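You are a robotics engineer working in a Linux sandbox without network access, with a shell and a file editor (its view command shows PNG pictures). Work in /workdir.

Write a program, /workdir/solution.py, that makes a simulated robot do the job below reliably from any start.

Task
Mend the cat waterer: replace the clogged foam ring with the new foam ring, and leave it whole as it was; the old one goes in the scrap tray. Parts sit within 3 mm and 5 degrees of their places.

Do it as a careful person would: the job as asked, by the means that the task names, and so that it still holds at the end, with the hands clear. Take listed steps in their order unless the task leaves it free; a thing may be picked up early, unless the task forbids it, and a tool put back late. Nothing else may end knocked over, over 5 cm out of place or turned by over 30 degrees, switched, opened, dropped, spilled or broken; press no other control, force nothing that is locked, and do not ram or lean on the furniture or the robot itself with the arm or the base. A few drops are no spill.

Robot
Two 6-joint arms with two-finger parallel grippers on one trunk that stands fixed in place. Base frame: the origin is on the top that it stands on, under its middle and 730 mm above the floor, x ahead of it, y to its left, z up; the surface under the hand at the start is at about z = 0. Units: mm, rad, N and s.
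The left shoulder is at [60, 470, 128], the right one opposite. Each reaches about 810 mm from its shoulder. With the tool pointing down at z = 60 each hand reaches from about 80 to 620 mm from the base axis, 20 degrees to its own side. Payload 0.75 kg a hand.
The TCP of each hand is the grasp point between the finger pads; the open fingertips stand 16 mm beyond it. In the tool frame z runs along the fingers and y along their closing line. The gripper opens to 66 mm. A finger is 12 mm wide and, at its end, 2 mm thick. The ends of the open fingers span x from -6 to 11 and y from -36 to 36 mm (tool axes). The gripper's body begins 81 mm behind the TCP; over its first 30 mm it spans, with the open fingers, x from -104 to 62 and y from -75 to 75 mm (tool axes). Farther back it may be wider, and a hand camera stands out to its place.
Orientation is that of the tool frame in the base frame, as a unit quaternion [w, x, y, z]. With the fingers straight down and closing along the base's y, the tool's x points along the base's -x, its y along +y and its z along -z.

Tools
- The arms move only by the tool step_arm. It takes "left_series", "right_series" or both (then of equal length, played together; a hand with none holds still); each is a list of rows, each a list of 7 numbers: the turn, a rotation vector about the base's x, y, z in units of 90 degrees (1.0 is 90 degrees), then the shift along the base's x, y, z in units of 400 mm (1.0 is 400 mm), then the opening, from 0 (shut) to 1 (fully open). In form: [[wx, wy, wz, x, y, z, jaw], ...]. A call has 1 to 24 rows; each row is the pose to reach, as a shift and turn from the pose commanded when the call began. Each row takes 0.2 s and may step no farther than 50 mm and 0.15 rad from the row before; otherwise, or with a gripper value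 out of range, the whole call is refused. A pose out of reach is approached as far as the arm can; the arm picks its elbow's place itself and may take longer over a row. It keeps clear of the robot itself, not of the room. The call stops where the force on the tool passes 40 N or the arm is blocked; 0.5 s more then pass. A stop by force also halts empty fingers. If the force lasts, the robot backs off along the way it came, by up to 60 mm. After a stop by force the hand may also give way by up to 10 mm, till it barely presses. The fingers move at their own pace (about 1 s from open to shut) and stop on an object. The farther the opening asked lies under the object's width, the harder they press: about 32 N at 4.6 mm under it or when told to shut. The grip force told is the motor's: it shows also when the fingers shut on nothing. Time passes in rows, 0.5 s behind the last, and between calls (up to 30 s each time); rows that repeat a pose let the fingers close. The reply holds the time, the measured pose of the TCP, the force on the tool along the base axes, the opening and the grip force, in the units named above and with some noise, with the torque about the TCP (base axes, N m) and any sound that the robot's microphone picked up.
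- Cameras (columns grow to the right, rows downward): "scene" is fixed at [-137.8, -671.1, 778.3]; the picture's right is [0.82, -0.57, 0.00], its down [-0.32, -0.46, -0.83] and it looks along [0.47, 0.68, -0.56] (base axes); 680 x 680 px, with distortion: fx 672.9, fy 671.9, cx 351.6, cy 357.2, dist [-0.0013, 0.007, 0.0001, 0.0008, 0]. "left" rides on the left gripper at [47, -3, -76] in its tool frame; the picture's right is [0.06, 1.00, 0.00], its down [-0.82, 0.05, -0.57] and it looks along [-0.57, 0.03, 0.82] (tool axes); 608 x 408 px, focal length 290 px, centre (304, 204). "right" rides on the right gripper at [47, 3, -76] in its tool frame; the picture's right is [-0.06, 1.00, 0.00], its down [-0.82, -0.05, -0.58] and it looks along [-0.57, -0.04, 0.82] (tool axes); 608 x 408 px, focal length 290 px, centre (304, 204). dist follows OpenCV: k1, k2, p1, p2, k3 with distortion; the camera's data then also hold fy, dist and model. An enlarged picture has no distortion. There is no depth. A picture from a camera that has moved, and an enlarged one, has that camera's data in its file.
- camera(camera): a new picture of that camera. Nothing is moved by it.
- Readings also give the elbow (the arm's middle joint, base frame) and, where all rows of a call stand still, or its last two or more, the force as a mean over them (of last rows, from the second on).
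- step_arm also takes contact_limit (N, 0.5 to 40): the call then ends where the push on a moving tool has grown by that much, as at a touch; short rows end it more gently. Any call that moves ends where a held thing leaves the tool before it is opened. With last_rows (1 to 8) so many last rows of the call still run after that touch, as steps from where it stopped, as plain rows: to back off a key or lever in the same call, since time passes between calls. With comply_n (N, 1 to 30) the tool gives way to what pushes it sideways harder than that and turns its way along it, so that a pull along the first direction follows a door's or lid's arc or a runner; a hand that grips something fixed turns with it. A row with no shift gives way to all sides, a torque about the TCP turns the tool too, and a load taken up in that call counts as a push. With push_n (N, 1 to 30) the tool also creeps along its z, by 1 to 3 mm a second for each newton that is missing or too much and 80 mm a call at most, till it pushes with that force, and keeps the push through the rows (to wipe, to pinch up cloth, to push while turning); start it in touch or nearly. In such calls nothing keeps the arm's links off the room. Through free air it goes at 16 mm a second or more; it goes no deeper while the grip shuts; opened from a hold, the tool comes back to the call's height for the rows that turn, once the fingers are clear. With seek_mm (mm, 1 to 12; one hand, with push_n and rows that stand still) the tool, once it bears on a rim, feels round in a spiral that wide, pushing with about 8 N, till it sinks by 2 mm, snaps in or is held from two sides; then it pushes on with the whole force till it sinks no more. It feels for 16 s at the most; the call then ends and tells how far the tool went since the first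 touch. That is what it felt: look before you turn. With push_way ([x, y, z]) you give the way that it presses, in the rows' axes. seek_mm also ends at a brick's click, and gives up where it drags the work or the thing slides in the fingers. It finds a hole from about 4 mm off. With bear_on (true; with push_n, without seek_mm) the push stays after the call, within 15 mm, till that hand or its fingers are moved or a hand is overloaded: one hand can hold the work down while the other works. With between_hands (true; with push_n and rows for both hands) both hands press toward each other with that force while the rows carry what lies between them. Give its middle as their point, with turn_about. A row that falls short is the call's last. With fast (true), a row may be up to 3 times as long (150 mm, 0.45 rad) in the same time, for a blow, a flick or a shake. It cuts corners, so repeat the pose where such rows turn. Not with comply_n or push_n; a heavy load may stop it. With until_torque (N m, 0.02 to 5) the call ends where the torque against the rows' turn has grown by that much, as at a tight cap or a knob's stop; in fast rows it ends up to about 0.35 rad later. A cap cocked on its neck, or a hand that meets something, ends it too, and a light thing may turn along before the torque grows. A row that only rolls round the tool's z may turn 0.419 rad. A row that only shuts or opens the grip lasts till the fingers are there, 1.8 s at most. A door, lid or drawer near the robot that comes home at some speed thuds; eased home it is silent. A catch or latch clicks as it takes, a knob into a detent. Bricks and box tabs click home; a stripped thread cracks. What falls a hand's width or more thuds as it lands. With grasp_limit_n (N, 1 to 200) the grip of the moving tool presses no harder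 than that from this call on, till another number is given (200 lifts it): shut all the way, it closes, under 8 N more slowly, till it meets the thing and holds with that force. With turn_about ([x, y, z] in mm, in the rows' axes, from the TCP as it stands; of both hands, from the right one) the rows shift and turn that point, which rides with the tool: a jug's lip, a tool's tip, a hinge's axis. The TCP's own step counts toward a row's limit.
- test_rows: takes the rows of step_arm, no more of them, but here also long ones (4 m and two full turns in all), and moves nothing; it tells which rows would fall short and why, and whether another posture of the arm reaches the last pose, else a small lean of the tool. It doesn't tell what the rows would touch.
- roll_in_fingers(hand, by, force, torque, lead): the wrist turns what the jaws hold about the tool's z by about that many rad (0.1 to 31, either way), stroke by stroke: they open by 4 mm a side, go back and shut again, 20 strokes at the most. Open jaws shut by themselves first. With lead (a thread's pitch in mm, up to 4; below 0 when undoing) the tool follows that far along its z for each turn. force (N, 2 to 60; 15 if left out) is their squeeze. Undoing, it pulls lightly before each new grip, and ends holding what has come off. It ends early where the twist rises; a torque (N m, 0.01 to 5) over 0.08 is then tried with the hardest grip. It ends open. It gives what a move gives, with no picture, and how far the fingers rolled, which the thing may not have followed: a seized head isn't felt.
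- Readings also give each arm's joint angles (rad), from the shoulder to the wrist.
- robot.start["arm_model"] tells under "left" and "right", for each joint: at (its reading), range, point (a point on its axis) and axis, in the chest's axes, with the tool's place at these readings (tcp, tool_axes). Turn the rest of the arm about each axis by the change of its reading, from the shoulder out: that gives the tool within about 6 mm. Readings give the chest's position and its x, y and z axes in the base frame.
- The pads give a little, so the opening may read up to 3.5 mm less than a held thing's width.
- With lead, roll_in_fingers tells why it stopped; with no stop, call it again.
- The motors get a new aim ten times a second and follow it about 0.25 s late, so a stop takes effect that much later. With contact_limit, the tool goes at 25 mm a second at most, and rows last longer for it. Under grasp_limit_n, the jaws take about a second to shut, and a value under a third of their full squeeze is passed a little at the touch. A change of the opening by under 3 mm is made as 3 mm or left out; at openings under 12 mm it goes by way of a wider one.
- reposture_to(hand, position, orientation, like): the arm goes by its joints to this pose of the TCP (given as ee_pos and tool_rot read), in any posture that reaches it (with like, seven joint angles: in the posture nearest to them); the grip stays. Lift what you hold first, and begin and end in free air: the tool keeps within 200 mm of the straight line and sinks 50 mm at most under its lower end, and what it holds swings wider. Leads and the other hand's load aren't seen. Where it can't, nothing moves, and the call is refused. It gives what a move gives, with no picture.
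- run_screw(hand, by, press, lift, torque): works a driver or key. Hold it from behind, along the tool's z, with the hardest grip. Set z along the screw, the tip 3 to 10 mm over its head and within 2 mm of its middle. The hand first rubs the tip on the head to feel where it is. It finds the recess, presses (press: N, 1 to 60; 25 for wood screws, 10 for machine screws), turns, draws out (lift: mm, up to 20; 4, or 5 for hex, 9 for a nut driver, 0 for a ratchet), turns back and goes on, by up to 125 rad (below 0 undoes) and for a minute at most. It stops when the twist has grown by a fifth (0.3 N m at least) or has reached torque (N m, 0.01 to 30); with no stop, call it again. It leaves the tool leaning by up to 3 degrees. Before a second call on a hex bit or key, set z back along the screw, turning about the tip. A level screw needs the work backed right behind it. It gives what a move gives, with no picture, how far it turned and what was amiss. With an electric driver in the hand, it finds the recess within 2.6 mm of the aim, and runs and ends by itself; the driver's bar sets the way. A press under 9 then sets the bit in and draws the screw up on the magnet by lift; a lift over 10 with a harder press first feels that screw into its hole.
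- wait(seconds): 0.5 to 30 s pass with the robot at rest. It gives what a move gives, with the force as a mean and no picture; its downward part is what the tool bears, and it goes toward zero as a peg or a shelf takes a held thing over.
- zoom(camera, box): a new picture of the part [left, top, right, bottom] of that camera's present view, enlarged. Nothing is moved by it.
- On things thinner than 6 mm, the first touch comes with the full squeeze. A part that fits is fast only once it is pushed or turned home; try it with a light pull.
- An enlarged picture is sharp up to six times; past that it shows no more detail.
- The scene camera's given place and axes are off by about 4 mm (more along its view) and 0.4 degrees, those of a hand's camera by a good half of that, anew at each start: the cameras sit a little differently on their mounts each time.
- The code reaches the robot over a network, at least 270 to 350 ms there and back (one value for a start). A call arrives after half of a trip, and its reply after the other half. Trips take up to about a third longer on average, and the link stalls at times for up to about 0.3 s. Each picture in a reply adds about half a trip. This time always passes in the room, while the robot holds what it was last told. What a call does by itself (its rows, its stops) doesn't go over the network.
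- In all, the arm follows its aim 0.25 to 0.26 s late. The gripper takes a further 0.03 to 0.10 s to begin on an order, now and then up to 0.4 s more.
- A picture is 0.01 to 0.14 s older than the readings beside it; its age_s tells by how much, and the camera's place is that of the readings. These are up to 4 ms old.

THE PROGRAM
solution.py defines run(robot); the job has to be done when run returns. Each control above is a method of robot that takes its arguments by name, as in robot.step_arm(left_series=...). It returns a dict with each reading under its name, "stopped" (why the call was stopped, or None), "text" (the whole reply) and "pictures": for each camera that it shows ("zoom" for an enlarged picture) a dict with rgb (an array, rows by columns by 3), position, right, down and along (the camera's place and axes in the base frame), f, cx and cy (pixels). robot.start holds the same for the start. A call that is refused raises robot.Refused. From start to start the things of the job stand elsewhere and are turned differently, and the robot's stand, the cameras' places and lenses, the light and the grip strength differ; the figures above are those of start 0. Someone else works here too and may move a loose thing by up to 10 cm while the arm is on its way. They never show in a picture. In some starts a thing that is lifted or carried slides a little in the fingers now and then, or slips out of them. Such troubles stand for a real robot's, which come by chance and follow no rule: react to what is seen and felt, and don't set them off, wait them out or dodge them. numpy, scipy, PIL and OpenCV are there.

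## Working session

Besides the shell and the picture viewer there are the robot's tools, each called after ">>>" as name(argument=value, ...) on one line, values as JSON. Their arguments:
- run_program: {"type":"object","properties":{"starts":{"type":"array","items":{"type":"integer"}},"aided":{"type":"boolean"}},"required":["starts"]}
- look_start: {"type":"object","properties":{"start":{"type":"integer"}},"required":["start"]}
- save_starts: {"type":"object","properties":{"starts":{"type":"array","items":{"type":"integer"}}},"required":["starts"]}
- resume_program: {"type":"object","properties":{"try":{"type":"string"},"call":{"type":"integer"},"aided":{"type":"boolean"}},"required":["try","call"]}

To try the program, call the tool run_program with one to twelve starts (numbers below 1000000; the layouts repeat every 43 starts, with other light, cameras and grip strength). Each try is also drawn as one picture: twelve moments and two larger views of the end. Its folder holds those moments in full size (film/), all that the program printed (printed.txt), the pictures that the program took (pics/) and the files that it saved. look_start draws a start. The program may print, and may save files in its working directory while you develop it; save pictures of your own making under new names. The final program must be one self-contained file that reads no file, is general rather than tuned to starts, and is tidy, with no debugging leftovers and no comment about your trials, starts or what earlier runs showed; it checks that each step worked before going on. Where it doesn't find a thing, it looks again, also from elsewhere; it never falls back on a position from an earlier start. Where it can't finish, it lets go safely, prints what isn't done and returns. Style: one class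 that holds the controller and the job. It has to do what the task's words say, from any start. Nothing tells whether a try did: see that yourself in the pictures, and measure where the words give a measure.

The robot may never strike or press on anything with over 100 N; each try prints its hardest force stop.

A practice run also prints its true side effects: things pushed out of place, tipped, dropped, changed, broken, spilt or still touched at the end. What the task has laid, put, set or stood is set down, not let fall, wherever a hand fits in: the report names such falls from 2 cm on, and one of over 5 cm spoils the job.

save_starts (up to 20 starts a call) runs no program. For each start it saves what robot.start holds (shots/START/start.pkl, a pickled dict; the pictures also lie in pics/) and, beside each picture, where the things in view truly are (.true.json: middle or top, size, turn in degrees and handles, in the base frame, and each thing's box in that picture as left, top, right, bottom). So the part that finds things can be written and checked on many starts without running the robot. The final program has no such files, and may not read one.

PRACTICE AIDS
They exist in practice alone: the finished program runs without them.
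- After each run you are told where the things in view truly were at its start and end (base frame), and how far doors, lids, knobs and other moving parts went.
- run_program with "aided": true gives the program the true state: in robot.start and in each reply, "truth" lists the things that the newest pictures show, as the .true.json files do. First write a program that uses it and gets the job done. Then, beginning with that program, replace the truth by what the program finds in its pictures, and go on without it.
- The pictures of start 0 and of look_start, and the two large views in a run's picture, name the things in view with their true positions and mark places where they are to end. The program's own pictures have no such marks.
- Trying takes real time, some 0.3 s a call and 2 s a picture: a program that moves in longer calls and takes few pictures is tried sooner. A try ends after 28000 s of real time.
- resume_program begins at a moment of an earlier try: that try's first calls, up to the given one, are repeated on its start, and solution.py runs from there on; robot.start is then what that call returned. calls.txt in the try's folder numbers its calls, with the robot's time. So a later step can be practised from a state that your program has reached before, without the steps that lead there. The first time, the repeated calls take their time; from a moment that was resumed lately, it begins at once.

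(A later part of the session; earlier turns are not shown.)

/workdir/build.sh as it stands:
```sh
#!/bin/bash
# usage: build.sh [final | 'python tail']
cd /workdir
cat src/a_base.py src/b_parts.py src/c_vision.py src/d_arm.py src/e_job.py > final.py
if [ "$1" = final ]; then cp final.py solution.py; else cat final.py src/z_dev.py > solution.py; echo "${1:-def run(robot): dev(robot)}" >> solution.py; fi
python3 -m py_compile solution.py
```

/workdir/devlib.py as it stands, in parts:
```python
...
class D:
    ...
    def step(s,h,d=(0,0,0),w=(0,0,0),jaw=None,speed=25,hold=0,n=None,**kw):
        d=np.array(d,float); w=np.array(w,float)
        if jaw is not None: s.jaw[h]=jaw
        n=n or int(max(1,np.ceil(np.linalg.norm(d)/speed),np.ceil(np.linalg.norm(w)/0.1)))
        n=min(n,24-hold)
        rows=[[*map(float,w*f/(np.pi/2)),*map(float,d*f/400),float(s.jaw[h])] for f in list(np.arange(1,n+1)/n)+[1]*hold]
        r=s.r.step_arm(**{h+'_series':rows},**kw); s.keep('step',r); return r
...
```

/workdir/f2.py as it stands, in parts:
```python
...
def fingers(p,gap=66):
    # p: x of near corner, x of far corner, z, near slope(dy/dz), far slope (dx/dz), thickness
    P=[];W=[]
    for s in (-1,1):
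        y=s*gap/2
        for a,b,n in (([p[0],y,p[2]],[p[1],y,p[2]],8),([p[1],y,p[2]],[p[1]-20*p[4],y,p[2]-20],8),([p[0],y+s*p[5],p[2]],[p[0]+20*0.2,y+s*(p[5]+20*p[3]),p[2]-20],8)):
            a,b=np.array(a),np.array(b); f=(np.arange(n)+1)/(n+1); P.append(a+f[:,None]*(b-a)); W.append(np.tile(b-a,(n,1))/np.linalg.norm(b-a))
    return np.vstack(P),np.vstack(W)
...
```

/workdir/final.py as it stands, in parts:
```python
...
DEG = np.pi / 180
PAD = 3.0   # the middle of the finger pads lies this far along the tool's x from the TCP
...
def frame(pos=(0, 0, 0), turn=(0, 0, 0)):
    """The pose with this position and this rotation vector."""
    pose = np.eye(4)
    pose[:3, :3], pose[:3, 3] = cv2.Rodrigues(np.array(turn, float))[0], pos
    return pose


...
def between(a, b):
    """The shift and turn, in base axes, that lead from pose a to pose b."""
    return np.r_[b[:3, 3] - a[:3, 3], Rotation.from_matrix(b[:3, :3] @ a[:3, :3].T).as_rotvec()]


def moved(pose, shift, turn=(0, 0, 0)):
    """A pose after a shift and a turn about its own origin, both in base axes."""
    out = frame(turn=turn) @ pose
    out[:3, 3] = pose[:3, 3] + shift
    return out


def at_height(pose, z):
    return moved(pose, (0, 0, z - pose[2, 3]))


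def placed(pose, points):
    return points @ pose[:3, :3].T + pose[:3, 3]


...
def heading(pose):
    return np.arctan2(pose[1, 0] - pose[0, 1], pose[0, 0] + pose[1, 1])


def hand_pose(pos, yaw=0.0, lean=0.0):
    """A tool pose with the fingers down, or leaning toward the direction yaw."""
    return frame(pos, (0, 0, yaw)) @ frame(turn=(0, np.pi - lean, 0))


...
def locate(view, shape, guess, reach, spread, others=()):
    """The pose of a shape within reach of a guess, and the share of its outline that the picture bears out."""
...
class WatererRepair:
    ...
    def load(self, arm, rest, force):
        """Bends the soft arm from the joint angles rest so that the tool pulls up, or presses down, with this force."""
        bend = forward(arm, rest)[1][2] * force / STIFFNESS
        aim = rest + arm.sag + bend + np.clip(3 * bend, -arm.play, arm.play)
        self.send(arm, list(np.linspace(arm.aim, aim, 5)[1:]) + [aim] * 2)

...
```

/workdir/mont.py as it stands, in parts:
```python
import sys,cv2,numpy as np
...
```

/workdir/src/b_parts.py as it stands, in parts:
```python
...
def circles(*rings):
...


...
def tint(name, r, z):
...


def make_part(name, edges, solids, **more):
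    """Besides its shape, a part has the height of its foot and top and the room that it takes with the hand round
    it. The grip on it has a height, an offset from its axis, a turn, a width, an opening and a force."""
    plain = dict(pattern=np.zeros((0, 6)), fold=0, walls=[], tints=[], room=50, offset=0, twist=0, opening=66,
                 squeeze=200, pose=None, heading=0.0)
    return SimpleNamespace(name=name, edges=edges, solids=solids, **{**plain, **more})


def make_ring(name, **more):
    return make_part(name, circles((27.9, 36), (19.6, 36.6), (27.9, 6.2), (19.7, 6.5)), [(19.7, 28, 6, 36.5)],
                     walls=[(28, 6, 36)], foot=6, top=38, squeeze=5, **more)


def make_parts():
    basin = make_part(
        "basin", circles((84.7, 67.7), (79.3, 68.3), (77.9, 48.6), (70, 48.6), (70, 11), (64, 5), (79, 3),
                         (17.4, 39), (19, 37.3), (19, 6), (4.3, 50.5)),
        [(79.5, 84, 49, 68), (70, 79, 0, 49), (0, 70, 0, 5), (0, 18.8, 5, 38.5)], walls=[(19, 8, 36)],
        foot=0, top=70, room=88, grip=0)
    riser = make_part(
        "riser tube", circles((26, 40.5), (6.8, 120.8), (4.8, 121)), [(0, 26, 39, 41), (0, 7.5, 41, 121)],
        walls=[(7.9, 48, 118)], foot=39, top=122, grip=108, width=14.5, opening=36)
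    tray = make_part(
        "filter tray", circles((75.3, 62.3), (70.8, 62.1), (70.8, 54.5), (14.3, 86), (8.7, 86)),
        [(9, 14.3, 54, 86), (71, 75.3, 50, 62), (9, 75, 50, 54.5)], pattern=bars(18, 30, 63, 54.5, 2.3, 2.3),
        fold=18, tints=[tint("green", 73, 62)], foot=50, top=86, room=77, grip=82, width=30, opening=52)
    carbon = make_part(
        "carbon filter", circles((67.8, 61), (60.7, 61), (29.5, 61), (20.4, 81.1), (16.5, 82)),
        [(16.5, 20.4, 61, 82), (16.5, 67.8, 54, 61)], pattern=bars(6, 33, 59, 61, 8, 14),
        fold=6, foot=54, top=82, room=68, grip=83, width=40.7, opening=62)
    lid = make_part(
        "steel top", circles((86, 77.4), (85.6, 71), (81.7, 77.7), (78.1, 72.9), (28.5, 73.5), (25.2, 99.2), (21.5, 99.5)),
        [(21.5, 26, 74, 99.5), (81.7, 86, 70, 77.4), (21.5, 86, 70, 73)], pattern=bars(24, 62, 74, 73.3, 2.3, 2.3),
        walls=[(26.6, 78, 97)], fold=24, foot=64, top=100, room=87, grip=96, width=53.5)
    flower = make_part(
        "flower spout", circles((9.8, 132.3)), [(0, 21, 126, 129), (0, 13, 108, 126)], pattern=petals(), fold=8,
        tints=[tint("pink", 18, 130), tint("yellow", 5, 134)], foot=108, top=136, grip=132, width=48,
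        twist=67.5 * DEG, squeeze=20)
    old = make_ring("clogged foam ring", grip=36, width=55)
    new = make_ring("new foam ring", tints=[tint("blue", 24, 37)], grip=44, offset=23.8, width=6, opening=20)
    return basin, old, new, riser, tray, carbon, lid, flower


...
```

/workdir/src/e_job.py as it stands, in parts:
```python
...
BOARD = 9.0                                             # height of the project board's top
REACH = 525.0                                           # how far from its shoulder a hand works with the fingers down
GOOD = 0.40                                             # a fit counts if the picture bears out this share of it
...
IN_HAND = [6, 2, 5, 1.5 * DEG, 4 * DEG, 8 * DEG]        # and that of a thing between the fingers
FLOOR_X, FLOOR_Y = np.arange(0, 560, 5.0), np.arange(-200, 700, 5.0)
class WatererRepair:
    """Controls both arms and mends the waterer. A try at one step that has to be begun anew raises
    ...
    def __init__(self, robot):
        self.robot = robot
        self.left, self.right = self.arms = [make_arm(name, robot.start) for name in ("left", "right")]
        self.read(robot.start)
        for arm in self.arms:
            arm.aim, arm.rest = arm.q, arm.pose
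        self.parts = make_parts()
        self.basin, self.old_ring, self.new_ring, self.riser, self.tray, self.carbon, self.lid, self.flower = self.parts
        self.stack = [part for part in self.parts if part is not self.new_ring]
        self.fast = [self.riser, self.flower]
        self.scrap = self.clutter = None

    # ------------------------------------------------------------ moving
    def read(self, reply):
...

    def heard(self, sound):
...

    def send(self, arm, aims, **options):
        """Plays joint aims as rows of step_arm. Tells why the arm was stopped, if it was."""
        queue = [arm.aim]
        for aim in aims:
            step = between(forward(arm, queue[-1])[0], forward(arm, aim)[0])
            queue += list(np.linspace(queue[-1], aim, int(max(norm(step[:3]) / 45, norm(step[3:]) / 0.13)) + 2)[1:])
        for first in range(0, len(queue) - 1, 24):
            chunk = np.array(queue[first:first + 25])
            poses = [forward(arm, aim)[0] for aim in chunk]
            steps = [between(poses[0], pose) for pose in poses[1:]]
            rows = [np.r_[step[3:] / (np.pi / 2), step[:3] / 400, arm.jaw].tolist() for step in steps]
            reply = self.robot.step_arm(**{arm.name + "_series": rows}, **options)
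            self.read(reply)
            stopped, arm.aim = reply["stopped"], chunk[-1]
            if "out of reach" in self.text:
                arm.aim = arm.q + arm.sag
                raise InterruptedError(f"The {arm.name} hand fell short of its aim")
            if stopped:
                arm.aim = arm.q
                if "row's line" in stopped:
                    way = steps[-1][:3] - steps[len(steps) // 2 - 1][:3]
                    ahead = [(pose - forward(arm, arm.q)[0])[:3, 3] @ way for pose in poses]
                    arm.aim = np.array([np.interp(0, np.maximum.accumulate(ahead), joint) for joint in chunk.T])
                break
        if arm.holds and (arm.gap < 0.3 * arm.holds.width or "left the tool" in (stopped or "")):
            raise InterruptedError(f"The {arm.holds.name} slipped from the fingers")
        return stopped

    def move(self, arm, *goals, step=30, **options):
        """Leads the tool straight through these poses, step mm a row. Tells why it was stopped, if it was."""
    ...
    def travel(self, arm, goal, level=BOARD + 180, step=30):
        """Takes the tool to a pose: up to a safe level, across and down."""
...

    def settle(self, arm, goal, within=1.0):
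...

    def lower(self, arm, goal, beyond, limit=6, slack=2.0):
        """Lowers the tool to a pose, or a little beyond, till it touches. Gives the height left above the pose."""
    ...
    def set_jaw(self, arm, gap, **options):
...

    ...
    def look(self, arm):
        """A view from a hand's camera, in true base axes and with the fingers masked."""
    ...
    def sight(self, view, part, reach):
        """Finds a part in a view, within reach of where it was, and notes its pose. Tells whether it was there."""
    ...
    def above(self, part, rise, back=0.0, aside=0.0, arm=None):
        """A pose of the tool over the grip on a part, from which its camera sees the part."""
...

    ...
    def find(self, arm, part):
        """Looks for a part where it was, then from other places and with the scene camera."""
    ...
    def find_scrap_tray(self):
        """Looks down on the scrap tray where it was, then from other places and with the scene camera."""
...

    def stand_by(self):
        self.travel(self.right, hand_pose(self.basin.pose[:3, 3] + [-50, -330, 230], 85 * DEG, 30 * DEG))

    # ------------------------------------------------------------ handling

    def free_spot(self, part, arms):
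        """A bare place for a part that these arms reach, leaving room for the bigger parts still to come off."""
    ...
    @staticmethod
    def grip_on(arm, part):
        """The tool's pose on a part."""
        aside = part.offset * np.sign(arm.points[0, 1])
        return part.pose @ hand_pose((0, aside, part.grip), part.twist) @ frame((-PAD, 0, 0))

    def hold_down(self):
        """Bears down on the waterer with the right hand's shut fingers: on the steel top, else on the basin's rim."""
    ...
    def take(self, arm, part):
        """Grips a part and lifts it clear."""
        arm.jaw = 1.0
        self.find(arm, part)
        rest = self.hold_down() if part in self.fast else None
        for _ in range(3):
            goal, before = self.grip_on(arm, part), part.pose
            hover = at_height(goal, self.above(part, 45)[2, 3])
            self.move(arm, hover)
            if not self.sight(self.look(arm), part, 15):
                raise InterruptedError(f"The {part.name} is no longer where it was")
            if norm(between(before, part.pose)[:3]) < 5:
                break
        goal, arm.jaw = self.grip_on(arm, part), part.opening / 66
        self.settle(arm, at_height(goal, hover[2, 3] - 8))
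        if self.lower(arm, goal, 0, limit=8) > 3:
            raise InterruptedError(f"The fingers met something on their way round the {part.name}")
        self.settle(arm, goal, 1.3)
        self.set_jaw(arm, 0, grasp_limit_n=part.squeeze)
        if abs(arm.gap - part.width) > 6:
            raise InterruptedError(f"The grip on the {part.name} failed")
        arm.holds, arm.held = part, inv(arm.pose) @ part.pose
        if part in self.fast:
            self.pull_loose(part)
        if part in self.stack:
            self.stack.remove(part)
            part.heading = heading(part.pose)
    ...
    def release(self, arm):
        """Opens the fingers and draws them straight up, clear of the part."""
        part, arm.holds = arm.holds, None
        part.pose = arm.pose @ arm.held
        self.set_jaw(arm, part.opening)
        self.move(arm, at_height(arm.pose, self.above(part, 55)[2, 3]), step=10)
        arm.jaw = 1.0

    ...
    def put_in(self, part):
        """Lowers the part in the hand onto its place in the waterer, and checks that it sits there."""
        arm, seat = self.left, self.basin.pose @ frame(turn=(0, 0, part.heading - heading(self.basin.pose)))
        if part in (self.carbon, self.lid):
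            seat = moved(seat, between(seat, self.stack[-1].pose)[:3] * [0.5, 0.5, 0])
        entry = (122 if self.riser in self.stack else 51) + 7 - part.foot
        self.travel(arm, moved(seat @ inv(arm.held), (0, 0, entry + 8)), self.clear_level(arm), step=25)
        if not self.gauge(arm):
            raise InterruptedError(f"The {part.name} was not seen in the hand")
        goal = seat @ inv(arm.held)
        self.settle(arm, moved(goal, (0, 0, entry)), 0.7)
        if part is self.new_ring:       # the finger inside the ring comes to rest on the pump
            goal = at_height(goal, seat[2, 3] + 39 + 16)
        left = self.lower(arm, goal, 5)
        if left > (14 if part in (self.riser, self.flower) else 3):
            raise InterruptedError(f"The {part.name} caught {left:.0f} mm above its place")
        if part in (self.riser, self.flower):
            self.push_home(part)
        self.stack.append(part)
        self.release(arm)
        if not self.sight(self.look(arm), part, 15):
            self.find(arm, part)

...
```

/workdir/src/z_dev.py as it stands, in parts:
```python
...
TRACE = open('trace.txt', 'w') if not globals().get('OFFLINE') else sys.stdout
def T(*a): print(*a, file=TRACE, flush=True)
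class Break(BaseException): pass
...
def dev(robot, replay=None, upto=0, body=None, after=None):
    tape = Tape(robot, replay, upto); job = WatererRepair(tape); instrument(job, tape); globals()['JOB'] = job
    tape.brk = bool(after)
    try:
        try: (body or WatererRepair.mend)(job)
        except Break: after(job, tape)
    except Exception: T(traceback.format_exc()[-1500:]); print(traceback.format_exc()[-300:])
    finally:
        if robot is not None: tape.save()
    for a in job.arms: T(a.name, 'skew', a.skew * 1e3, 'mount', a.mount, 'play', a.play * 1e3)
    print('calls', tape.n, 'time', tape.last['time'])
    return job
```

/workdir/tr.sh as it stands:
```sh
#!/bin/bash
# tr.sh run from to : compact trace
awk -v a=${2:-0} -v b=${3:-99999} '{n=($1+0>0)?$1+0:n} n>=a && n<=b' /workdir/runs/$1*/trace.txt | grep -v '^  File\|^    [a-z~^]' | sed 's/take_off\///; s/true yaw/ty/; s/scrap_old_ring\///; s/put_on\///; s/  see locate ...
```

>>> resume_program(try="018_start17", call=155, aided=true)

```text
start 17: the program ran to its end; ended at 400 s after 46 calls; force stops 0; side effects: none; picture: runs/021_start17/film.png
truly, at the start (base frame, mm): new foam ring middle [277.0, -39.0, 25.0], turned 26.0 degrees; filter tray middle [360.0, 150.0, 77.0], turned -90.0 degrees; carbon filter middle [360.0, 150.0, 77.0], turned -90.0 degrees; steel top middle [360.0, 150.0, 91.0], turned -90.0 degrees; riser tube middle [360.0, 150.0, 90.0], turned -90.0 degrees; flower spout middle [360.0, 150.0, 131.0], turned -90.0 degrees; scrap top [310.0, 420.0, 13.0], turned -90.0 degrees; red shorts middle [304.0, -429.0, 34.0], its own corners (two of the hem, then the upper outer ends) [[258.0, -419.0, 1.0], [267.0, -548.0, 1.0], [371.0, -547.0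, 5.0], [397.0, -399.0, 2.0]], the middle of its top edge [324.0, -505.0, 1.0], 18% lying open; scrap tray middle [310.0, 420.0, 22.0], turned -90.0 degrees; waterer basin middle [360.0, 150.0, 44.0], turned -90.0 degrees; grey project board middle [360.0, 150.0, 5.0], turned -90.0 degrees; address label middle [240.0, 660.0, 77.0], turned -90.0 degrees
truly, at the end (base frame, mm): new foam ring middle [359.0, 152.0, 51.0], turned 36.0 degrees; filter tray middle [98.0, 217.0, 18.0], turned -90.0 degrees; carbon filter middle [254.0, 279.0, 23.0], turned -89.0 degrees; steel top middle [457.0, 320.0, 27.0], turned -89.0 degrees; cordless pump middle [360.0, 150.0, 38.0], turned -90.0 degrees; riser tube middle [441.0, 476.0, 51.0], turned -89.0 degrees; flower spout middle [231.0, 65.0, 23.0], turned -90.0 degrees; clogged foam ring middle [310.0, 419.0, 29.0], turned -90.0 degrees; scrap top [310.0, 420.0, 13.0], turned -90.0 degrees; waterer basin middle [360.0, 150.0, 44.0], turned -90.0 degrees; grey project board middle [360.0, 150.0, 5.0], turned -90.0 degrees; cat waterer leaflet middle [657.0, 150.0, 133.0], turned -90.0 degrees; scrap tray middle [310.0, 420.0, 22.0], turned -90.0 degrees; red shorts middle [304.0, -429.0, 34.0], its own corners (two of the hem, then the upper outer ends) [[258.0, -419.0, 1.0], [267.0, -548.0, 1.0], [371.0, -547.0, 5.0], [397.0, -399.0, 2.0]], the middle of its top edge [324.0, -505.0, 1.0], 18% lying open
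calls 201 time 399.6
```

```bash
cd /workdir && grep -E '^##|left the tool|Error' runs/021_start17/trace.txt | cut -c1-150; python3 mont.py m.png 8 0.85 runs/021_start17/x_*.png
```

```text
## 165 lift ([131.0, -53.0, 129.0], 0) [129.1 -50.9 141.2] 52.8 0.9 None
## 168 above ([360.0, 152.0, 72.0], 0) [359.9 151.6  81.9] 52.8 0.9 None
## 170 near ([360.0, 150.0, 67.0], 0) [359.9 149.6  77.1] 52.8 1.4 None
## 172 d7 ([360.0, 150.0, 60.0], 0) [360.  149.3  70.2] 52.8 0.5 None
## 174 d18 ([361.0, 150.0, 49.0], 0) [360.2 149.4  58.4] 55.0 29.6 None
## 176 up ([359.0, 151.0, 134.0], 1) [358.9 150.4 142.5] 55.0 29.9 None
## 189 lift ([129.0, -49.0, 128.0], 0) [127.6 -47.2 139.9] 54.8 1.0 None
## 192 above ([360.0, 151.0, 70.0], 0) [359.8 150.2  82.8] 54.8 0.3 None
## 195 near ([363.0, 150.0, 68.0], 0) [362.3 149.1  80.2] 54.8 0.4 None
## 197 d7 ([362.0, 149.0, 61.0], 2) [360.9 148.3  73.6] 54.8 0.6 None
## 199 d18 ([362.0, 150.0, 49.0], 10) [362.1 149.4  60.7] 55.7 4.4 None
200 L move [361.4 150.6 100.4] F [-0.1, 0.8, -0.2] gap 54.3 0.1 row 5 (left hand): the held thing left the tool; the command
## 201 up ([359.0, 152.0, 51.0], 11) [361.4 150.6 100.4] 54.3 0.1 stopped in row 5 (left hand): the held thing left the tool; the commanded pose is no
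```

View /workdir/m.png

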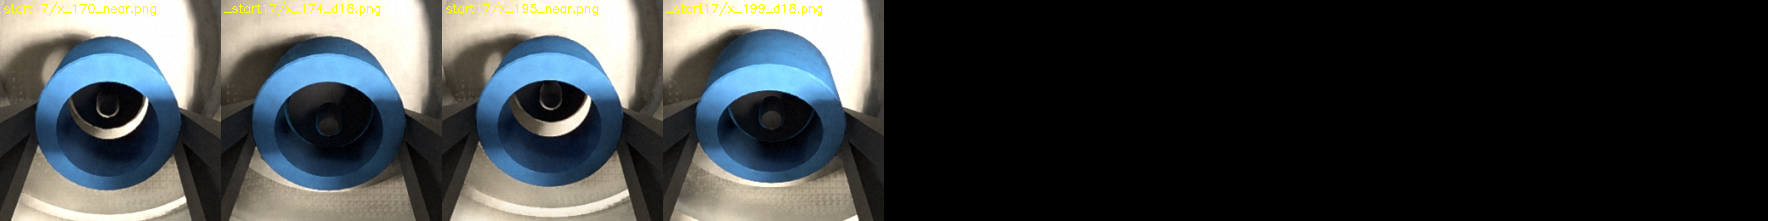

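```bash
cd /workdir && ./tr.sh 021 159 200 | grep -v ' see ' | awk '{print $1,$3,$(NF-2),$(NF-1),$NF}' | tr '\n' ';' | cut -c1-2500; python3 - <<'E'
import pickle
L=pickle.load(open('/workdir/runs/021_start17/log.pkl','rb'))
print()
for n in (162,163,173,186,187): print(n,{k:v for k,v in L[n][1].items() if 'series' not in k},L[n][1].get('left_series',[[0]])[-1][-1],[l for l in L[n][2]['text'].split('\n') if l.startswith(('left_f','left_g','time')) or not l.startswith(('left_','right_','chest'))])
E
```

```text
159 settle gap 65.8 0.1;160 lower gap 65.8 0.1;161 settle gap 65.8 0.1;162 set_jaw gap 52.8 0.6;163 [128.4 gap 52.8 0.7;164 move gap 52.8 0.9;## lift 52.8 0.9 None;166 move gap 52.8 0.6;167 settle gap 52.8 0.9;## above 52.8 0.9 None;169 settle gap 52.8 1.4;## near 52.8 1.4 None;171 move gap 52.8 0.5;## d7 52.8 0.5 None;173 move gap 55.0 29.6;## d18 55.0 29.6 None;175 move gap 55.0 29.9;## up 55.0 29.9 None;177 move gap 55.0 29.9;178 move gap 55.0 29.7;179 set_jaw gap 66.0 0.1;180 move gap 66.0 0.0;181 find/travel gap 66.0 0.0;183 move gap 66.0 0.1;184 settle gap 66.0 0.1;185 lower gap 66.0 0.1;186 set_jaw gap 55.0 1.3;187 [127.7 gap 54.8 0.8;188 move gap 54.8 1.0;## lift 54.8 1.0 None;190 move gap 54.8 0.8;191 settle gap 54.8 0.3;## above 54.8 0.3 None;193 settle gap 54.8 0.7;194 settle gap 54.8 0.4;## near 54.8 0.4 None;196 move gap 54.8 0.6;## d7 54.8 0.6 None;198 move gap 55.7 4.4;## d18 55.7 4.4 None;200 move tool; the command;## up left the tool;left [30.8 2.3 2.2 3.2];right [27.3 3.8 5.2 2.4];

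162 {'grasp_limit_n': 200} 0.8257575757575758 ['time: 337.4', 'left_force: [-0.1, -2.9, -1.5]', 'left_ft_torque: [-0.05, -0.01, 0.02]', 'left_finger_gap: 52.8', 'left_grip_force: 0.6', "left joints allow a turn about the tool's z of: [4.363, -1.571]"]
163 {} 0.8257575757575758 ['time: 338.8', 'left_force: [-0.3, -3.1, -1.3]', 'left_ft_torque: [-0.05, 0.0, 0.01]', 'left_finger_gap: 52.8', 'left_grip_force: 0.7', "left joints allow a turn about the tool's z of: [4.363, -1.571]"]
173 {} 0.8257575757575758 ['time: 353.9', 'left_force: [-0.6, 0.0, 2.3]', 'left_ft_torque: [0.07, 0.07, -0.01]', 'left_finger_gap: 55.0', 'left_grip_force: 29.6', "left joints allow a turn about the tool's z of: [3.84, -2.094]"]
186 {'grasp_limit_n': 200} 0.8257575757575758 ['time: 378.2', 'left_force: [0.7, -0.8, 1.8]', 'left_ft_torque: [0.09, 0.02, 0.0]', 'left_finger_gap: 55.0', 'left_grip_force: 1.3', "left joints allow a turn about the tool's z of: [4.363, -1.571]"]
187 {} 0.8257575757575758 ['time: 379.7', 'left_force: [-0.1, -1.1, 2.2]', 'left_ft_torque: [0.08, 0.02, 0.02]', 'left_finger_gap: 54.8', 'left_grip_force: 0.8', "left joints allow a turn about the tool's z of: [4.363, -1.571]"]
```

```bash
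cd /workdir && python3 - <<'E'
s=open('src/b_parts.py').read()
old=s[s.index("def make_part("):s.index("def make_parts")]
new='''def make_part(name, edges, solids, **more):
    """Besides its shape, a part has the height of its foot and top and the room that it takes with the hand round
    it. The grip on it has a height, a turn and a width, the openings before and in it, and a force."""
    plain = dict(pattern=np.zeros((0, 6)), fold=0, walls=[], tints=[], room=50, twist=0, opening=66, pinch=0,
                 squeeze=200, pose=None, heading=0.0)
    return SimpleNamespace(name=name, edges=edges, solids=solids, **{**plain, **more})


def make_ring(name, tints):
    """A foam ring stays round only while the fingers barely close on it."""
    return make_part(name, circles((27.9, 36), (19.6, 36.6), (27.9, 6.2), (19.7, 6.5)), [(19.7, 28, 6, 36.5)],
                     walls=[(28, 6, 36)], tints=tints, foot=6, top=38, grip=34, width=54, pinch=54)


'''
s=s.replace(old,new)
a=s.index("    old = make_ring("); b=s.index("    return basin, old")
s=s[:a]+'''    old, new = make_ring("clogged foam ring", []), make_ring("new foam ring", [tint("blue", 24, 37)])
'''+s[b:]
open('src/b_parts.py','w').write(s)
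s=open('src/e_job.py').read()
s=s.replace('''    def grip_on(arm, part):
        """The tool's pose on a part."""
        aside = part.offset * np.sign(arm.points[0, 1])
        return part.pose @ hand_pose((0, aside, part.grip), part.twist) @ frame((-PAD, 0, 0))''','''    def grip_on(part):
        """The tool's pose on a part."""
        return part.pose @ hand_pose((0, 0, part.grip), part.twist) @ frame((-PAD, 0, 0))''')
s=s.replace("self.grip_on(arm, part)","self.grip_on(part)")
s=s.replace('''        if part is self.new_ring:       # the finger inside the ring comes to rest on the pump
            goal = at_height(goal, seat[2, 3] + 39 + 16)
''','')
s=s.replace("self.set_jaw(arm, 0, grasp_limit_n=part.squeeze)","self.set_jaw(arm, part.pinch, grasp_limit_n=part.squeeze)")
s=s.replace("arm.gap < 0.3 * arm.holds.width","arm.gap < 0.5 * arm.holds.width")
open('src/e_job.py','w').write(s)
E
./build.sh "def run(robot): dev(robot,'017_start17',130)"
```

```text
(no output)
```

>>> resume_program(try="017_start17", call=130, aided=true)

```text
start 17: the program ran to its end; ended at 251 s after 0 calls; force stops 0; side effects: none; picture: runs/022_start17/film.png
truly, at the start (base frame, mm): new foam ring middle [277.0, -39.0, 25.0], turned 26.0 degrees; filter tray middle [360.0, 150.0, 77.0], turned -90.0 degrees; carbon filter middle [360.0, 150.0, 77.0], turned -90.0 degrees; steel top middle [360.0, 150.0, 91.0], turned -90.0 degrees; riser tube middle [360.0, 150.0, 90.0], turned -90.0 degrees; flower spout middle [360.0, 150.0, 131.0], turned -90.0 degrees; scrap top [310.0, 420.0, 13.0], turned -90.0 degrees; red shorts middle [304.0, -429.0, 34.0], its own corners (two of the hem, then the upper outer ends) [[258.0, -419.0, 1.0], [267.0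, -548.0, 1.0], [371.0, -547.0, 5.0], [397.0, -399.0, 2.0]], the middle of its top edge [324.0, -505.0, 1.0], 18% lying open; scrap tray middle [310.0, 420.0, 22.0], turned -90.0 degrees; waterer basin middle [360.0, 150.0, 44.0], turned -90.0 degrees; grey project board middle [360.0, 150.0, 5.0], turned -90.0 degrees; address label middle [240.0, 660.0, 77.0], turned -90.0 degrees
truly, at the end (base frame, mm): new foam ring middle [277.0, -39.0, 25.0], turned 26.0 degrees; filter tray middle [98.0, 217.0, 18.0], turned -90.0 degrees; carbon filter middle [254.0, 279.0, 23.0], turned -89.0 degrees; steel top middle [457.0, 320.0, 27.0], turned -89.0 degrees; cordless pump middle [360.0, 150.0, 38.0], turned -90.0 degrees; riser tube middle [441.0, 476.0, 51.0], turned -89.0 degrees; flower spout middle [231.0, 65.0, 23.0], turned -90.0 degrees; clogged foam ring middle [310.0, 419.0, 29.0], turned -90.0 degrees; scrap top [310.0, 420.0, 13.0], turned -90.0 degrees; scrap tray middle [310.0, 420.0, 22.0], turned -90.0 degrees; label feeder middle [266.0, 660.0, 40.0], turned -90.0 degrees; address label middle [240.0, 660.0, 77.0], turned -90.0 degrees; waterer basin middle [360.0, 150.0, 44.0], turned -90.0 degrees; grey project board middle [360.0, 150.0, 5.0], turned -90.0 degrees; toy fish middle [97.0, 615.0, 13.0], turned -5.0 degrees; red shorts middle [304.0, -429.0, 34.0], its own corners (two of the hem, then the upper outer ends) [[258.0, -419.0, 1.0], [267.0, -548.0, 1.0], [371.0, -547.0, 5.0], [397.0, -399.0, 2.0]], the middle of its top edge [324.0, -505.0, 1.0], 18% lying open
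^^^^^^
  File "solution.py", line 507, in send
    reply = self.robot.step_arm(**{arm.name + "_series": rows}, **options)
  File "solution.py", line 924, in call
    assert s.old[s.n][0] == name, (s.n, s.old[s.n][0], name)
           ^^^^^^^^^^^^^^^^^^^^^
AssertionError: (125, 'camera', 'step_arm')

calls 125 time 242.1
```

```bash
cd /workdir && ./tr.sh 022 157 | grep -v 'settle\|travel\| ref '
```

```text
(no output)
```

```bash
cd /workdir && python3 - <<'E'
s=open('src/e_job.py').read()
s=s.replace('''        self.scrap = self.clutter = None
''','''        self.scrap = self.clutter = self.bearing = None
''')
s=s.replace('''            raise InterruptedError(f"The {arm.holds.name} slipped from the fingers")
        return stopped
''','''            part, arm.holds = arm.holds, None
            part.pose = self.basin.pose if part in self.stack else at_height(arm.pose @ arm.held, BOARD - part.foot)
            raise InterruptedError(f"The {part.name} slipped from the fingers")
        return stopped
''')
a=s.index("        rest = arm.q\n        self.load(arm, rest, -20)")
s=s[:a]+'''        self.bearing = arm.q
        self.load(arm, self.bearing, -20)

    def let_up(self):
        if self.bearing is not None:
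            rest, self.bearing = self.bearing, None
            self.load(self.right, rest, 0)
            self.move(self.right, moved(self.right.pose, (0, 0, 20)), step=5)
            self.stand_by()

    def pull_loose(self, part):
        arm, rest, start = self.left, self.left.q, self.left.pose[2, 3]
        for force in range(6, 31, 3):
            self.load(arm, rest, force)
            if self.heard("pop"):
                self.fast.remove(part)
                return
            if arm.pose[2, 3] > start + 10:
                break
        self.load(arm, rest, 0)
        self.release(arm)
        raise InterruptedError(f"The {part.name} did not come loose")

    def clear_level(self, arm):
        """The height of the tool at which what it holds passes over everything."""
        foot = placed(arm.held, np.array([0, 0, arm.holds.foot]))
        return BOARD + (136 if self.riser in self.stack else 100) + foot[2]

    def take(self, arm, part):
        """Grips a part and lifts it clear."""
        arm.jaw = 1.0
        self.find(arm, part)
        if part in self.fast:
            self.hold_down()
        for _ in range(3):
            goal, before = self.grip_on(part), part.pose
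            hover = at_height(goal, self.above(part, 45)[2, 3])
            self.move(arm, hover)
            if not self.sight(self.look(arm), part, 15):
                raise InterruptedError(f"The {part.name} is no longer where it was")
            if norm(between(before, part.pose)[:3]) < 5:
                break
        goal, arm.jaw = self.grip_on(part), part.opening / 66
        self.settle(arm, at_height(goal, hover[2, 3] - 8), 1.5)
        if self.lower(arm, goal, 0, limit=8) > 3:
            raise InterruptedError(f"The fingers met something on their way round the {part.name}")
        self.settle(arm, goal, 1.3)
        self.set_jaw(arm, part.pinch, grasp_limit_n=part.squeeze)
        if abs(arm.gap - part.width) > 6:
            raise InterruptedError(f"The grip on the {part.name} failed")
        arm.holds, arm.held = part, inv(arm.pose) @ part.pose
        if part in self.fast:
            self.pull_loose(part)
        if part in self.stack:
            self.stack.remove(part)
            part.heading = heading(part.pose)
        self.move(arm, at_height(goal, max(self.clear_level(arm), goal[2, 3] + 25)), step=10)
        self.let_up()

    def gauge(self, arm):
        """Measures how the part sits between the fingers."""
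        part = arm.holds
        pose, quality = locate(self.look(arm), part, arm.pose @ arm.held, 8, IN_HAND)
        if quality > GOOD:
            arm.held = inv(arm.pose) @ pose
        return quality > GOOD

    def release(self, arm):
        """Opens the fingers and draws them straight up, clear of the part."""
        part, arm.holds = arm.holds, None
        part.pose = arm.pose @ arm.held
        self.set_jaw(arm, part.opening)
        self.move(arm, at_height(arm.pose, self.above(part, 55)[2, 3]), step=10)
        arm.jaw = 1.0

    def set_down(self, arm, spot):
        """Stands the part in the hand on a spot, and checks that it stands there."""
        part = arm.holds
        spot = spot @ frame(turn=(0, 0, heading(arm.pose @ arm.held)))
        self.travel(arm, moved(spot @ inv(arm.held), (0, 0, 30)), self.clear_level(arm), step=25)
        self.gauge(arm)
        goal = spot @ inv(arm.held)
        self.move(arm, moved(goal, (0, 0, 9)), step=5)
        if self.lower(arm, goal, 18, slack=4) > 12:
            self.clutter[np.abs(FLOOR_X - spot[0, 3]).argmin(), np.abs(FLOOR_Y - spot[1, 3]).argmin()] += 500
            raise InterruptedError(f"Something lies under the {part.name}")
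        self.release(arm)
        if not self.sight(self.look(arm), part, 15):
            self.find(arm, part)

    def put_aside(self, arm):
        self.set_down(arm, self.free_spot(arm.holds, [self.left, arm]))

    def push_home(self, part):
        arm, rest = self.left, self.left.q
        for force in range(10, 31, 4):
            self.load(arm, rest, -force)
            if self.heard("click"):
                break
        self.load(arm, arm.q, 0)
        self.fast.append(part)

    def put_in(self, part):
        """Lowers the part in the hand onto its place in the waterer, and checks that it sits there."""
        arm, seat = self.left, self.basin.pose @ frame(turn=(0, 0, part.heading - heading(self.basin.pose)))
        if part in (self.carbon, self.lid):
            seat = moved(seat, between(seat, self.stack[-1].pose)[:3] * [0.5, 0.5, 0])
        entry = (122 if self.riser in self.stack else 51) + 7 - part.foot
        self.travel(arm, moved(seat @ inv(arm.held), (0, 0, entry + 8)), self.clear_level(arm), step=25)
        if not self.gauge(arm):
            raise InterruptedError(f"The {part.name} was not seen in the hand")
        goal = seat @ inv(arm.held)
        self.settle(arm, moved(goal, (0, 0, entry)), 0.7)
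        left = self.lower(arm, goal, 5)
        if left > (14 if part in (self.riser, self.flower) else 3):
            raise InterruptedError(f"The {part.name} caught {left:.0f} mm above its place")
        if part in (self.riser, self.flower):
            self.push_home(part)
        self.stack.append(part)
        self.release(arm)
        if not self.sight(self.look(arm), part, 15):
            self.find(arm, part)

    # ------------------------------------------------------------ the job

    def take_off(self, part):
        if self.left.holds is None:
            self.take(self.left, part)
        self.put_aside(self.left)

    def scrap_old_ring(self):
        if self.left.holds:
            self.put_aside(self.left)
        self.find_scrap_tray()
        self.take(self.left, self.old_ring)
        self.set_down(self.left, at_height(self.scrap, BOARD + 4 - self.old_ring.foot))

    def put_on(self, part):
        for arm in self.arms:
            if arm.holds:
                self.put_aside(arm)
        if norm(part.pose[:2, 3] - self.left.points[0, :2]) > REACH + 15:
            self.take(self.right, part)
            self.put_aside(self.right)
        self.stand_by()
        self.find(self.left, self.stack[-1])
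        self.take(self.left, part)
        self.put_in(part)

    def withdraw(self):
        """Opens the empty hands and raises both, so that a step can begin anew."""
        for arm in self.arms:
            if arm is self.right and self.bearing is not None:
                self.let_up()
            elif arm.holds:
                self.move(arm, at_height(arm.pose, max(arm.pose[2, 3], self.clear_level(arm))), step=10)
            else:
                self.set_jaw(arm, arm.gap + 20)
                self.move(arm, at_height(arm.pose, max(arm.pose[2, 3], BOARD + 180)), step=10)

    def attempt(self, step, *parts):
        for tried in range(5):
            try:
                if tried:
                    self.withdraw()
                return step(*parts)
            except InterruptedError as trouble:
                print(f"{trouble}.")
        raise RuntimeError("a step failed again and again")

    def mend(self):
        self.attempt(self.survey)
        for part in self.flower, self.lid, self.carbon, self.tray, self.riser:
            self.attempt(self.take_off, part)
        self.attempt(self.scrap_old_ring)
        for part in self.new_ring, self.riser, self.tray, self.carbon, self.lid, self.flower:
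            self.attempt(self.put_on, part)
        for arm in self.arms:
            self.travel(arm, arm.rest)


def run(robot):
    WatererRepair(robot).mend()
'''
s=s.replace("        rest = self.hold_down() if part in self.fast else None\n","")
s=s.replace('''    def stand_by(self):
        self.travel(self.right, hand_pose(self.basin.pose[:3, 3] + [-50, -330, 230], 85 * DEG, 30 * DEG))''','''    def stand_by(self):
        goal = hand_pose(self.basin.pose[:3, 3] + [-50, -330, 230], 85 * DEG, 30 * DEG)
        self.right.jaw = 1.0
        if norm(between(self.right.pose, goal)[:3]) > 40:
            self.travel(self.right, goal)''')
open('src/e_job.py','w').write(s)
s=open('src/z_dev.py').read()
s=s.replace("def T(*a): print(*a, file=TRACE, flush=True)","""_print = print
def T(*a): _print(*a, file=TRACE, flush=True)
def print(*a):
    T('!!', *a)
    if TRACE is not sys.stdout: _print(*a)""").replace("print(traceback.format_exc()[-300:])","print(traceback.format_exc()[-120:])")
open('src/z_dev.py','w').write(s)
E
./build.sh
```

```text
(no output)
```

>>> run_program(starts=[17], aided=true)

```text
start 17: the program ran to its end; ended at 625 s after 322 calls; force stops 0; side effects: none; picture: runs/023_start17/film.png
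truly, at the start (base frame, mm): new foam ring middle [277.0, -39.0, 25.0], turned 26.0 degrees; filter tray middle [360.0, 150.0, 77.0], turned -90.0 degrees; carbon filter middle [360.0, 150.0, 77.0], turned -90.0 degrees; steel top middle [360.0, 150.0, 91.0], turned -90.0 degrees; riser tube middle [360.0, 150.0, 90.0], turned -90.0 degrees; flower spout middle [360.0, 150.0, 131.0], turned -90.0 degrees; scrap top [310.0, 420.0, 13.0], turned -90.0 degrees; red shorts middle [304.0, -429.0, 34.0], its own corners (two of the hem, then the upper outer ends) [[258.0, -419.0, 1.0], [267.0, -548.0, 1.0], [371.0, -547.0, 5.0], [397.0, -399.0, 2.0]], the middle of its top edge [324.0, -505.0, 1.0], 18% lying open; scrap tray middle [310.0, 420.0, 22.0], turned -90.0 degrees; waterer basin middle [360.0, 150.0, 44.0], turned -90.0 degrees; grey project board middle [360.0, 150.0, 5.0], turned -90.0 degrees; address label middle [240.0, 660.0, 77.0], turned -90.0 degrees
truly, at the end (base frame, mm): filter tray middle [358.0, 153.0, 77.0], turned -90.0 degrees; carbon filter middle [357.0, 154.0, 77.0], turned -90.0 degrees; steel top middle [358.0, 153.0, 91.0], turned -91.0 degrees; riser tube middle [358.0, 152.0, 90.0], turned -90.0 degrees; flower spout middle [358.0, 152.0, 131.0], turned -90.0 degrees; clogged foam ring middle [308.0, 422.0, 29.0], turned -90.0 degrees; scrap top [310.0, 420.0, 13.0], turned -90.0 degrees; red shorts middle [304.0, -429.0, 34.0], its own corners (two of the hem, then the upper outer ends) [[258.0, -419.0, 1.0], [267.0, -548.0, 1.0], [371.0, -547.0, 5.0], [397.0, -399.0, 2.0]], the middle of its top edge [324.0, -505.0, 1.0], 18% lying open; scrap tray middle [310.0, 420.0, 22.0], turned -90.0 degrees; waterer basin middle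 [358.0, 152.0, 44.0], turned -91.0 degrees; grey project board middle [360.0, 150.0, 5.0], turned -90.0 degrees; address label middle [240.0, 660.0, 77.0], turned -90.0 degrees
The new foam ring was not seen in the hand.
The new foam ring was not seen in the hand.
calls 322 time 624.5
```

```bash
cd /workdir; ./tr.sh 023 135 | grep -E 'put_in|!!|see (new|wat)|take/set_jaw' | grep -v 'travel\|see waterer' | sed 's/put_in\///; s/ F \[/ F[/; s/ty -\?[0-9.]* //' | cut -c1-125
```

```text
139 see new foam ring [130.2 -51.8 -3.8] [-0.1 -0.3 0.9] q 0.83 err [-2.9 1.2 2.2] tilt 0
144 see new foam ring [127.1 -50.6 -4.8] [-0.4 0.1 0.6] q 0.80 err [-5.8 2.5 1.2] tilt 0
146 see new foam ring [126.6 -50.6 -4.8] [-0.2 0.1 0.3] q 0.78 err [-6.3 2.5 1.2] tilt 0
150 L take/set_jaw [130. -49.6 28.7] F[0.34, -3.73, -0.25] gap 52.8 0.5 row 2: the held thing left the tool; the command
153 see new foam ring [356.7 157.3 69.5] [-1. -0.2 -0.2] q 0.40 err [-1.4 0.7 -4.5] tilt 1
!! The new foam ring was not seen in the hand.
158 see new foam ring [133.9 -47.8 27.5] [-0.1 -1. -0. ] q 0.41 err [-3.5 2.2 -1.5] tilt 1
163 see new foam ring [128.7 -50.4 -4.9] [-0.1 0.1 -0.8] q 0.79 err [-6.3 1.7 1.1] tilt 0
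167 see new foam ring [128.8 -50.7 -5.1] [-0.4 0.2 -0.7] q 0.82 err [-6.1 1.4 0.9] tilt 0
169 see new foam ring [128.6 -50.3 -4.9] [-0.1 0.1 -0.9] q 0.77 err [-6.3 1.8 1.1] tilt 0
173 L take/set_jaw [132.2 -50. 26.4] F[-0.22, 2.58, 0.65] gap 52.8 1.2 row 2: the held thing left the tool; the command
176 see new foam ring [356.1 153. 67. ] [-0.9 -0.3 -0. ] q 0.39 err [-2. 0.4 -5. ] tilt 1
!! The new foam ring was not seen in the hand.
181 see new foam ring [131.8 -47.9 26.3] [-0.3 -0.3 0.1] q 0.41 err [-4.3 2.2 -2.7] tilt 1
186 see new foam ring [128.5 -50.7 -4.9] [-0.1 0.2 0. ] q 0.78 err [-5.5 2.4 1.1] tilt 0
190 see new foam ring [128.6 -51.2 -4.9] [-0.3 0.3 0.1] q 0.81 err [-5.3 1.9 1.1] tilt 0
192 see new foam ring [128.6 -50.9 -4.9] [-0.1 0.1 0.1] q 0.80 err [-5.4 2.1 1.1] tilt 0
196 L take/set_jaw [132.3 -50.4 27.7] F[-1.13, 5.03, 0.12] gap 53.9 0.2 row 2: the held thing left the tool; the command
199 see new foam ring [354.2 153.9 68.2] [-0.6 -0. 0.1] q 0.50 err [-2.8 0.2 -2.8] tilt 1
200 L settle [357.7 149.3 94.3] F[-2.0, 3.6, -0.3] gap 53.9 0.7 
201 L settle [360. 149.1 97.2] F[-1.7, 3.1, -1.1] gap 53.9 0.3 
202 L settle [359.4 149.2 95. ] F[0.5, 1.4, 1.1] gap 53.9 0.8 
203 L lower [357.7 149.5 40.5] F[0.8, -1.2, 2.4] gap 55.0 3.9 
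204 L release/set_jaw [357.4 149.7 38. ] F[0.55, -0.47, 1.88] gap 66.0 0.2 
205 L release [360.3 147.9 93.8] F[0.2, -0.8, -2.3] gap 66.0 0.2 
206 see new foam ring [357.2 150.3 7.7] [0. 0.1 0.1] q 0.84 err [-3.7 0.3 -1.3] tilt 0
208 see new foam ring [357.6 150.4 7.9] [-0.1 0.3 0. ] q 0.81 err [-3.3 0.4 -1.1] tilt 0
217 L take/set_jaw [437.9 476.4 76.1] F[-3.34, 0.03, -0.01] gap 14.5 29.8 
221 L settle [360.2 148.6 133.8] F[-2.7, 2.2, -1.6] gap 14.5 29.9 
222 L settle [361.1 148. 138.4] F[-0.1, -0.1, -2.7] gap 14.5 29.9 
223 L settle [361.2 149.6 135.8] F[0.1, -0.5, 0.4] gap 14.5 30.7 
224 L lower [361. 149.7 118.3] F[-1.0, 0.2, -1.6] gap 14.5 30.0 row 7: touch
225 L push_home/load [360.8 149.1 115.8] F[0.29, -1.43, 25.72] gap 14.5 30.0 heard: snap
226 L push_home/load [360.8 149. 114.5] F[-0.98, -0.52, 24.47] gap 14.5 29.7 
227 L push_home/load [360.9 149.1 113.1] F[0.74, -2.98, 26.32] gap 14.5 30.2 
228 L push_home/load [360.9 149.1 113.1] F[0.33, -2.26, 26.2] gap 14.5 30.0 
229 L push_home/load [360.5 149.4 111. ] F[2.21, -5.56, 28.13] gap 14.5 30.5 
230 L push_home/load [359.9 149.2 105.7] F[2.47, -4.77, 27.54] gap 14.5 30.1 
231 L push_home/load [360. 149.1 105.8] F[-0.07, 0.72, 9.75] gap 14.5 29.7 
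232 L release/set_jaw [360.7 148.6 104.9] F[1.36, -1.13, 2.21] gap 35.4 0.2 
233 L release [361.7 148.2 155.6] F[0.1, -1.2, -1.7] gap 35.4 0.0 
243 L take/set_jaw [98.9 220.6 32.6] F[-0.11, 1.0, 2.42] gap 30.4 30.1 
247 L settle [363.1 151.3 169. ] F[0.6, -0.4, -1.2] gap 30.4 30.0 
248 L settle [361.2 149.4 170.9] F[1.0, -0.3, -2.2] gap 30.4 29.9 
249 L settle [362.7 149.2 170.8] F[1.4, -1.8, 0.1] gap 30.4 29.9 
250 L settle [362.8 149.1 170.8] F[1.3, -1.2, -0.2] gap 30.4 29.6 
251 L lower [360.1 151.4 91. ] F[1.0, -1.4, -3.4] gap 30.4 29.5 row 24: touch
252 L release/set_jaw [359.1 152.5 91.3] F[-0.53, 0.46, -0.52] gap 52.4 0.1 
253 L release [358.6 153.8 145.9] F[0.3, 0.1, -2.2] gap 52.4 0.1 
265 L take/set_jaw [247.2 283.9 38.2] F[-0.87, 1.3, 4.84] gap 40.5 29.8 
269 L settle [359.8 151.1 168. ] F[0.3, 0.6, -1.5] gap 40.5 30.2 
270 L settle [360.6 150.9 168.3] F[3.3, -3.0, 0.7] gap 40.5 29.7 
271 L settle [359. 153.9 168.3] F[2.4, -1.7, -1.6] gap 40.5 29.5 
272 L settle [359.8 152.5 166.1] F[1.4, 0.4, 0.6] gap 40.5 29.3 
273 L lower [357.6 153.2 93.4] F[1.0, -2.0, -3.5] gap 40.5 29.5 row 23: touch
274 L release/set_jaw [354.6 156.1 93.4] F[-1.33, 1.13, -1.3] gap 62.5 0.0 
275 L release [353.2 158.8 146.8] F[0.3, -0.2, -2.3] gap 62.5 0.1 
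285 L take/set_jaw [458.9 319.7 40.3] F[-0.36, 1.27, 3.78] gap 53.5 29.8 
289 L settle [361.9 151.4 170.9] F[0.3, -0.7, -0.5] gap 53.5 30.3 
290 L settle [360.2 150.6 168.7] F[3.2, -3.6, -0.3] gap 53.5 30.5 
291 L lower [358.3 151.7 105.6] F[-0.5, -1.3, -2.5] gap 53.5 30.1 row 20: touch
292 L release/set_jaw [357.4 153.2 106. ] F[-1.02, 0.56, -0.96] gap 66.0 0.1 
293 L release [357.5 154.2 163.8] F[0.1, -0.5, -1.0] gap 66.0 0.0 
305 L take/set_jaw [228. 71. 32.8] F[-0.49, 0.47, 2.48] gap 51.7 17.5 
309 L settle [359.4 153.7 161.6] F[-2.5, 2.6, -1.3] gap 51.5 18.4 
310 L lower [357.5 154.8 140. ] F[-0.3, -0.3, -7.9] gap 51.5 17.7 row 8: touch
311 L push_home/load [357.1 155. 139.8] F[2.04, -2.53, 22.55] gap 51.5 17.7 
312 L push_home/load [356.8 155.1 139.3] F[2.44, -2.62, 24.32] gap 51.5 17.1 
313 L push_home/load [356.7 155.2 138.9] F[0.81, -2.8, 22.51] gap 51.5 17.3 
314 L push_home/load [357. 155.3 138.4] F[2.81, -3.71, 24.71] gap 51.7 17.9 
315 L push_home/load [357. 157.7 123.3] F[3.57, -3.59, 23.4] gap 46.9 17.5 
316 L push_home/load [356.9 157.7 123.2] F[3.0, -3.4, 27.81] gap 46.9 16.6 
317 L push_home/load [357. 157.8 123.5] F[0.43, -1.13, 4.52] gap 46.9 17.2 
318 L release/set_jaw [356.7 158. 123.7] F[0.46, -0.56, 0.6] gap 65.8 0.1 
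319 L release [358. 157.7 182.3] F[0.3, -0.1, -1.6] gap 65.8 0.1 
!! calls 322 time 624.5
```

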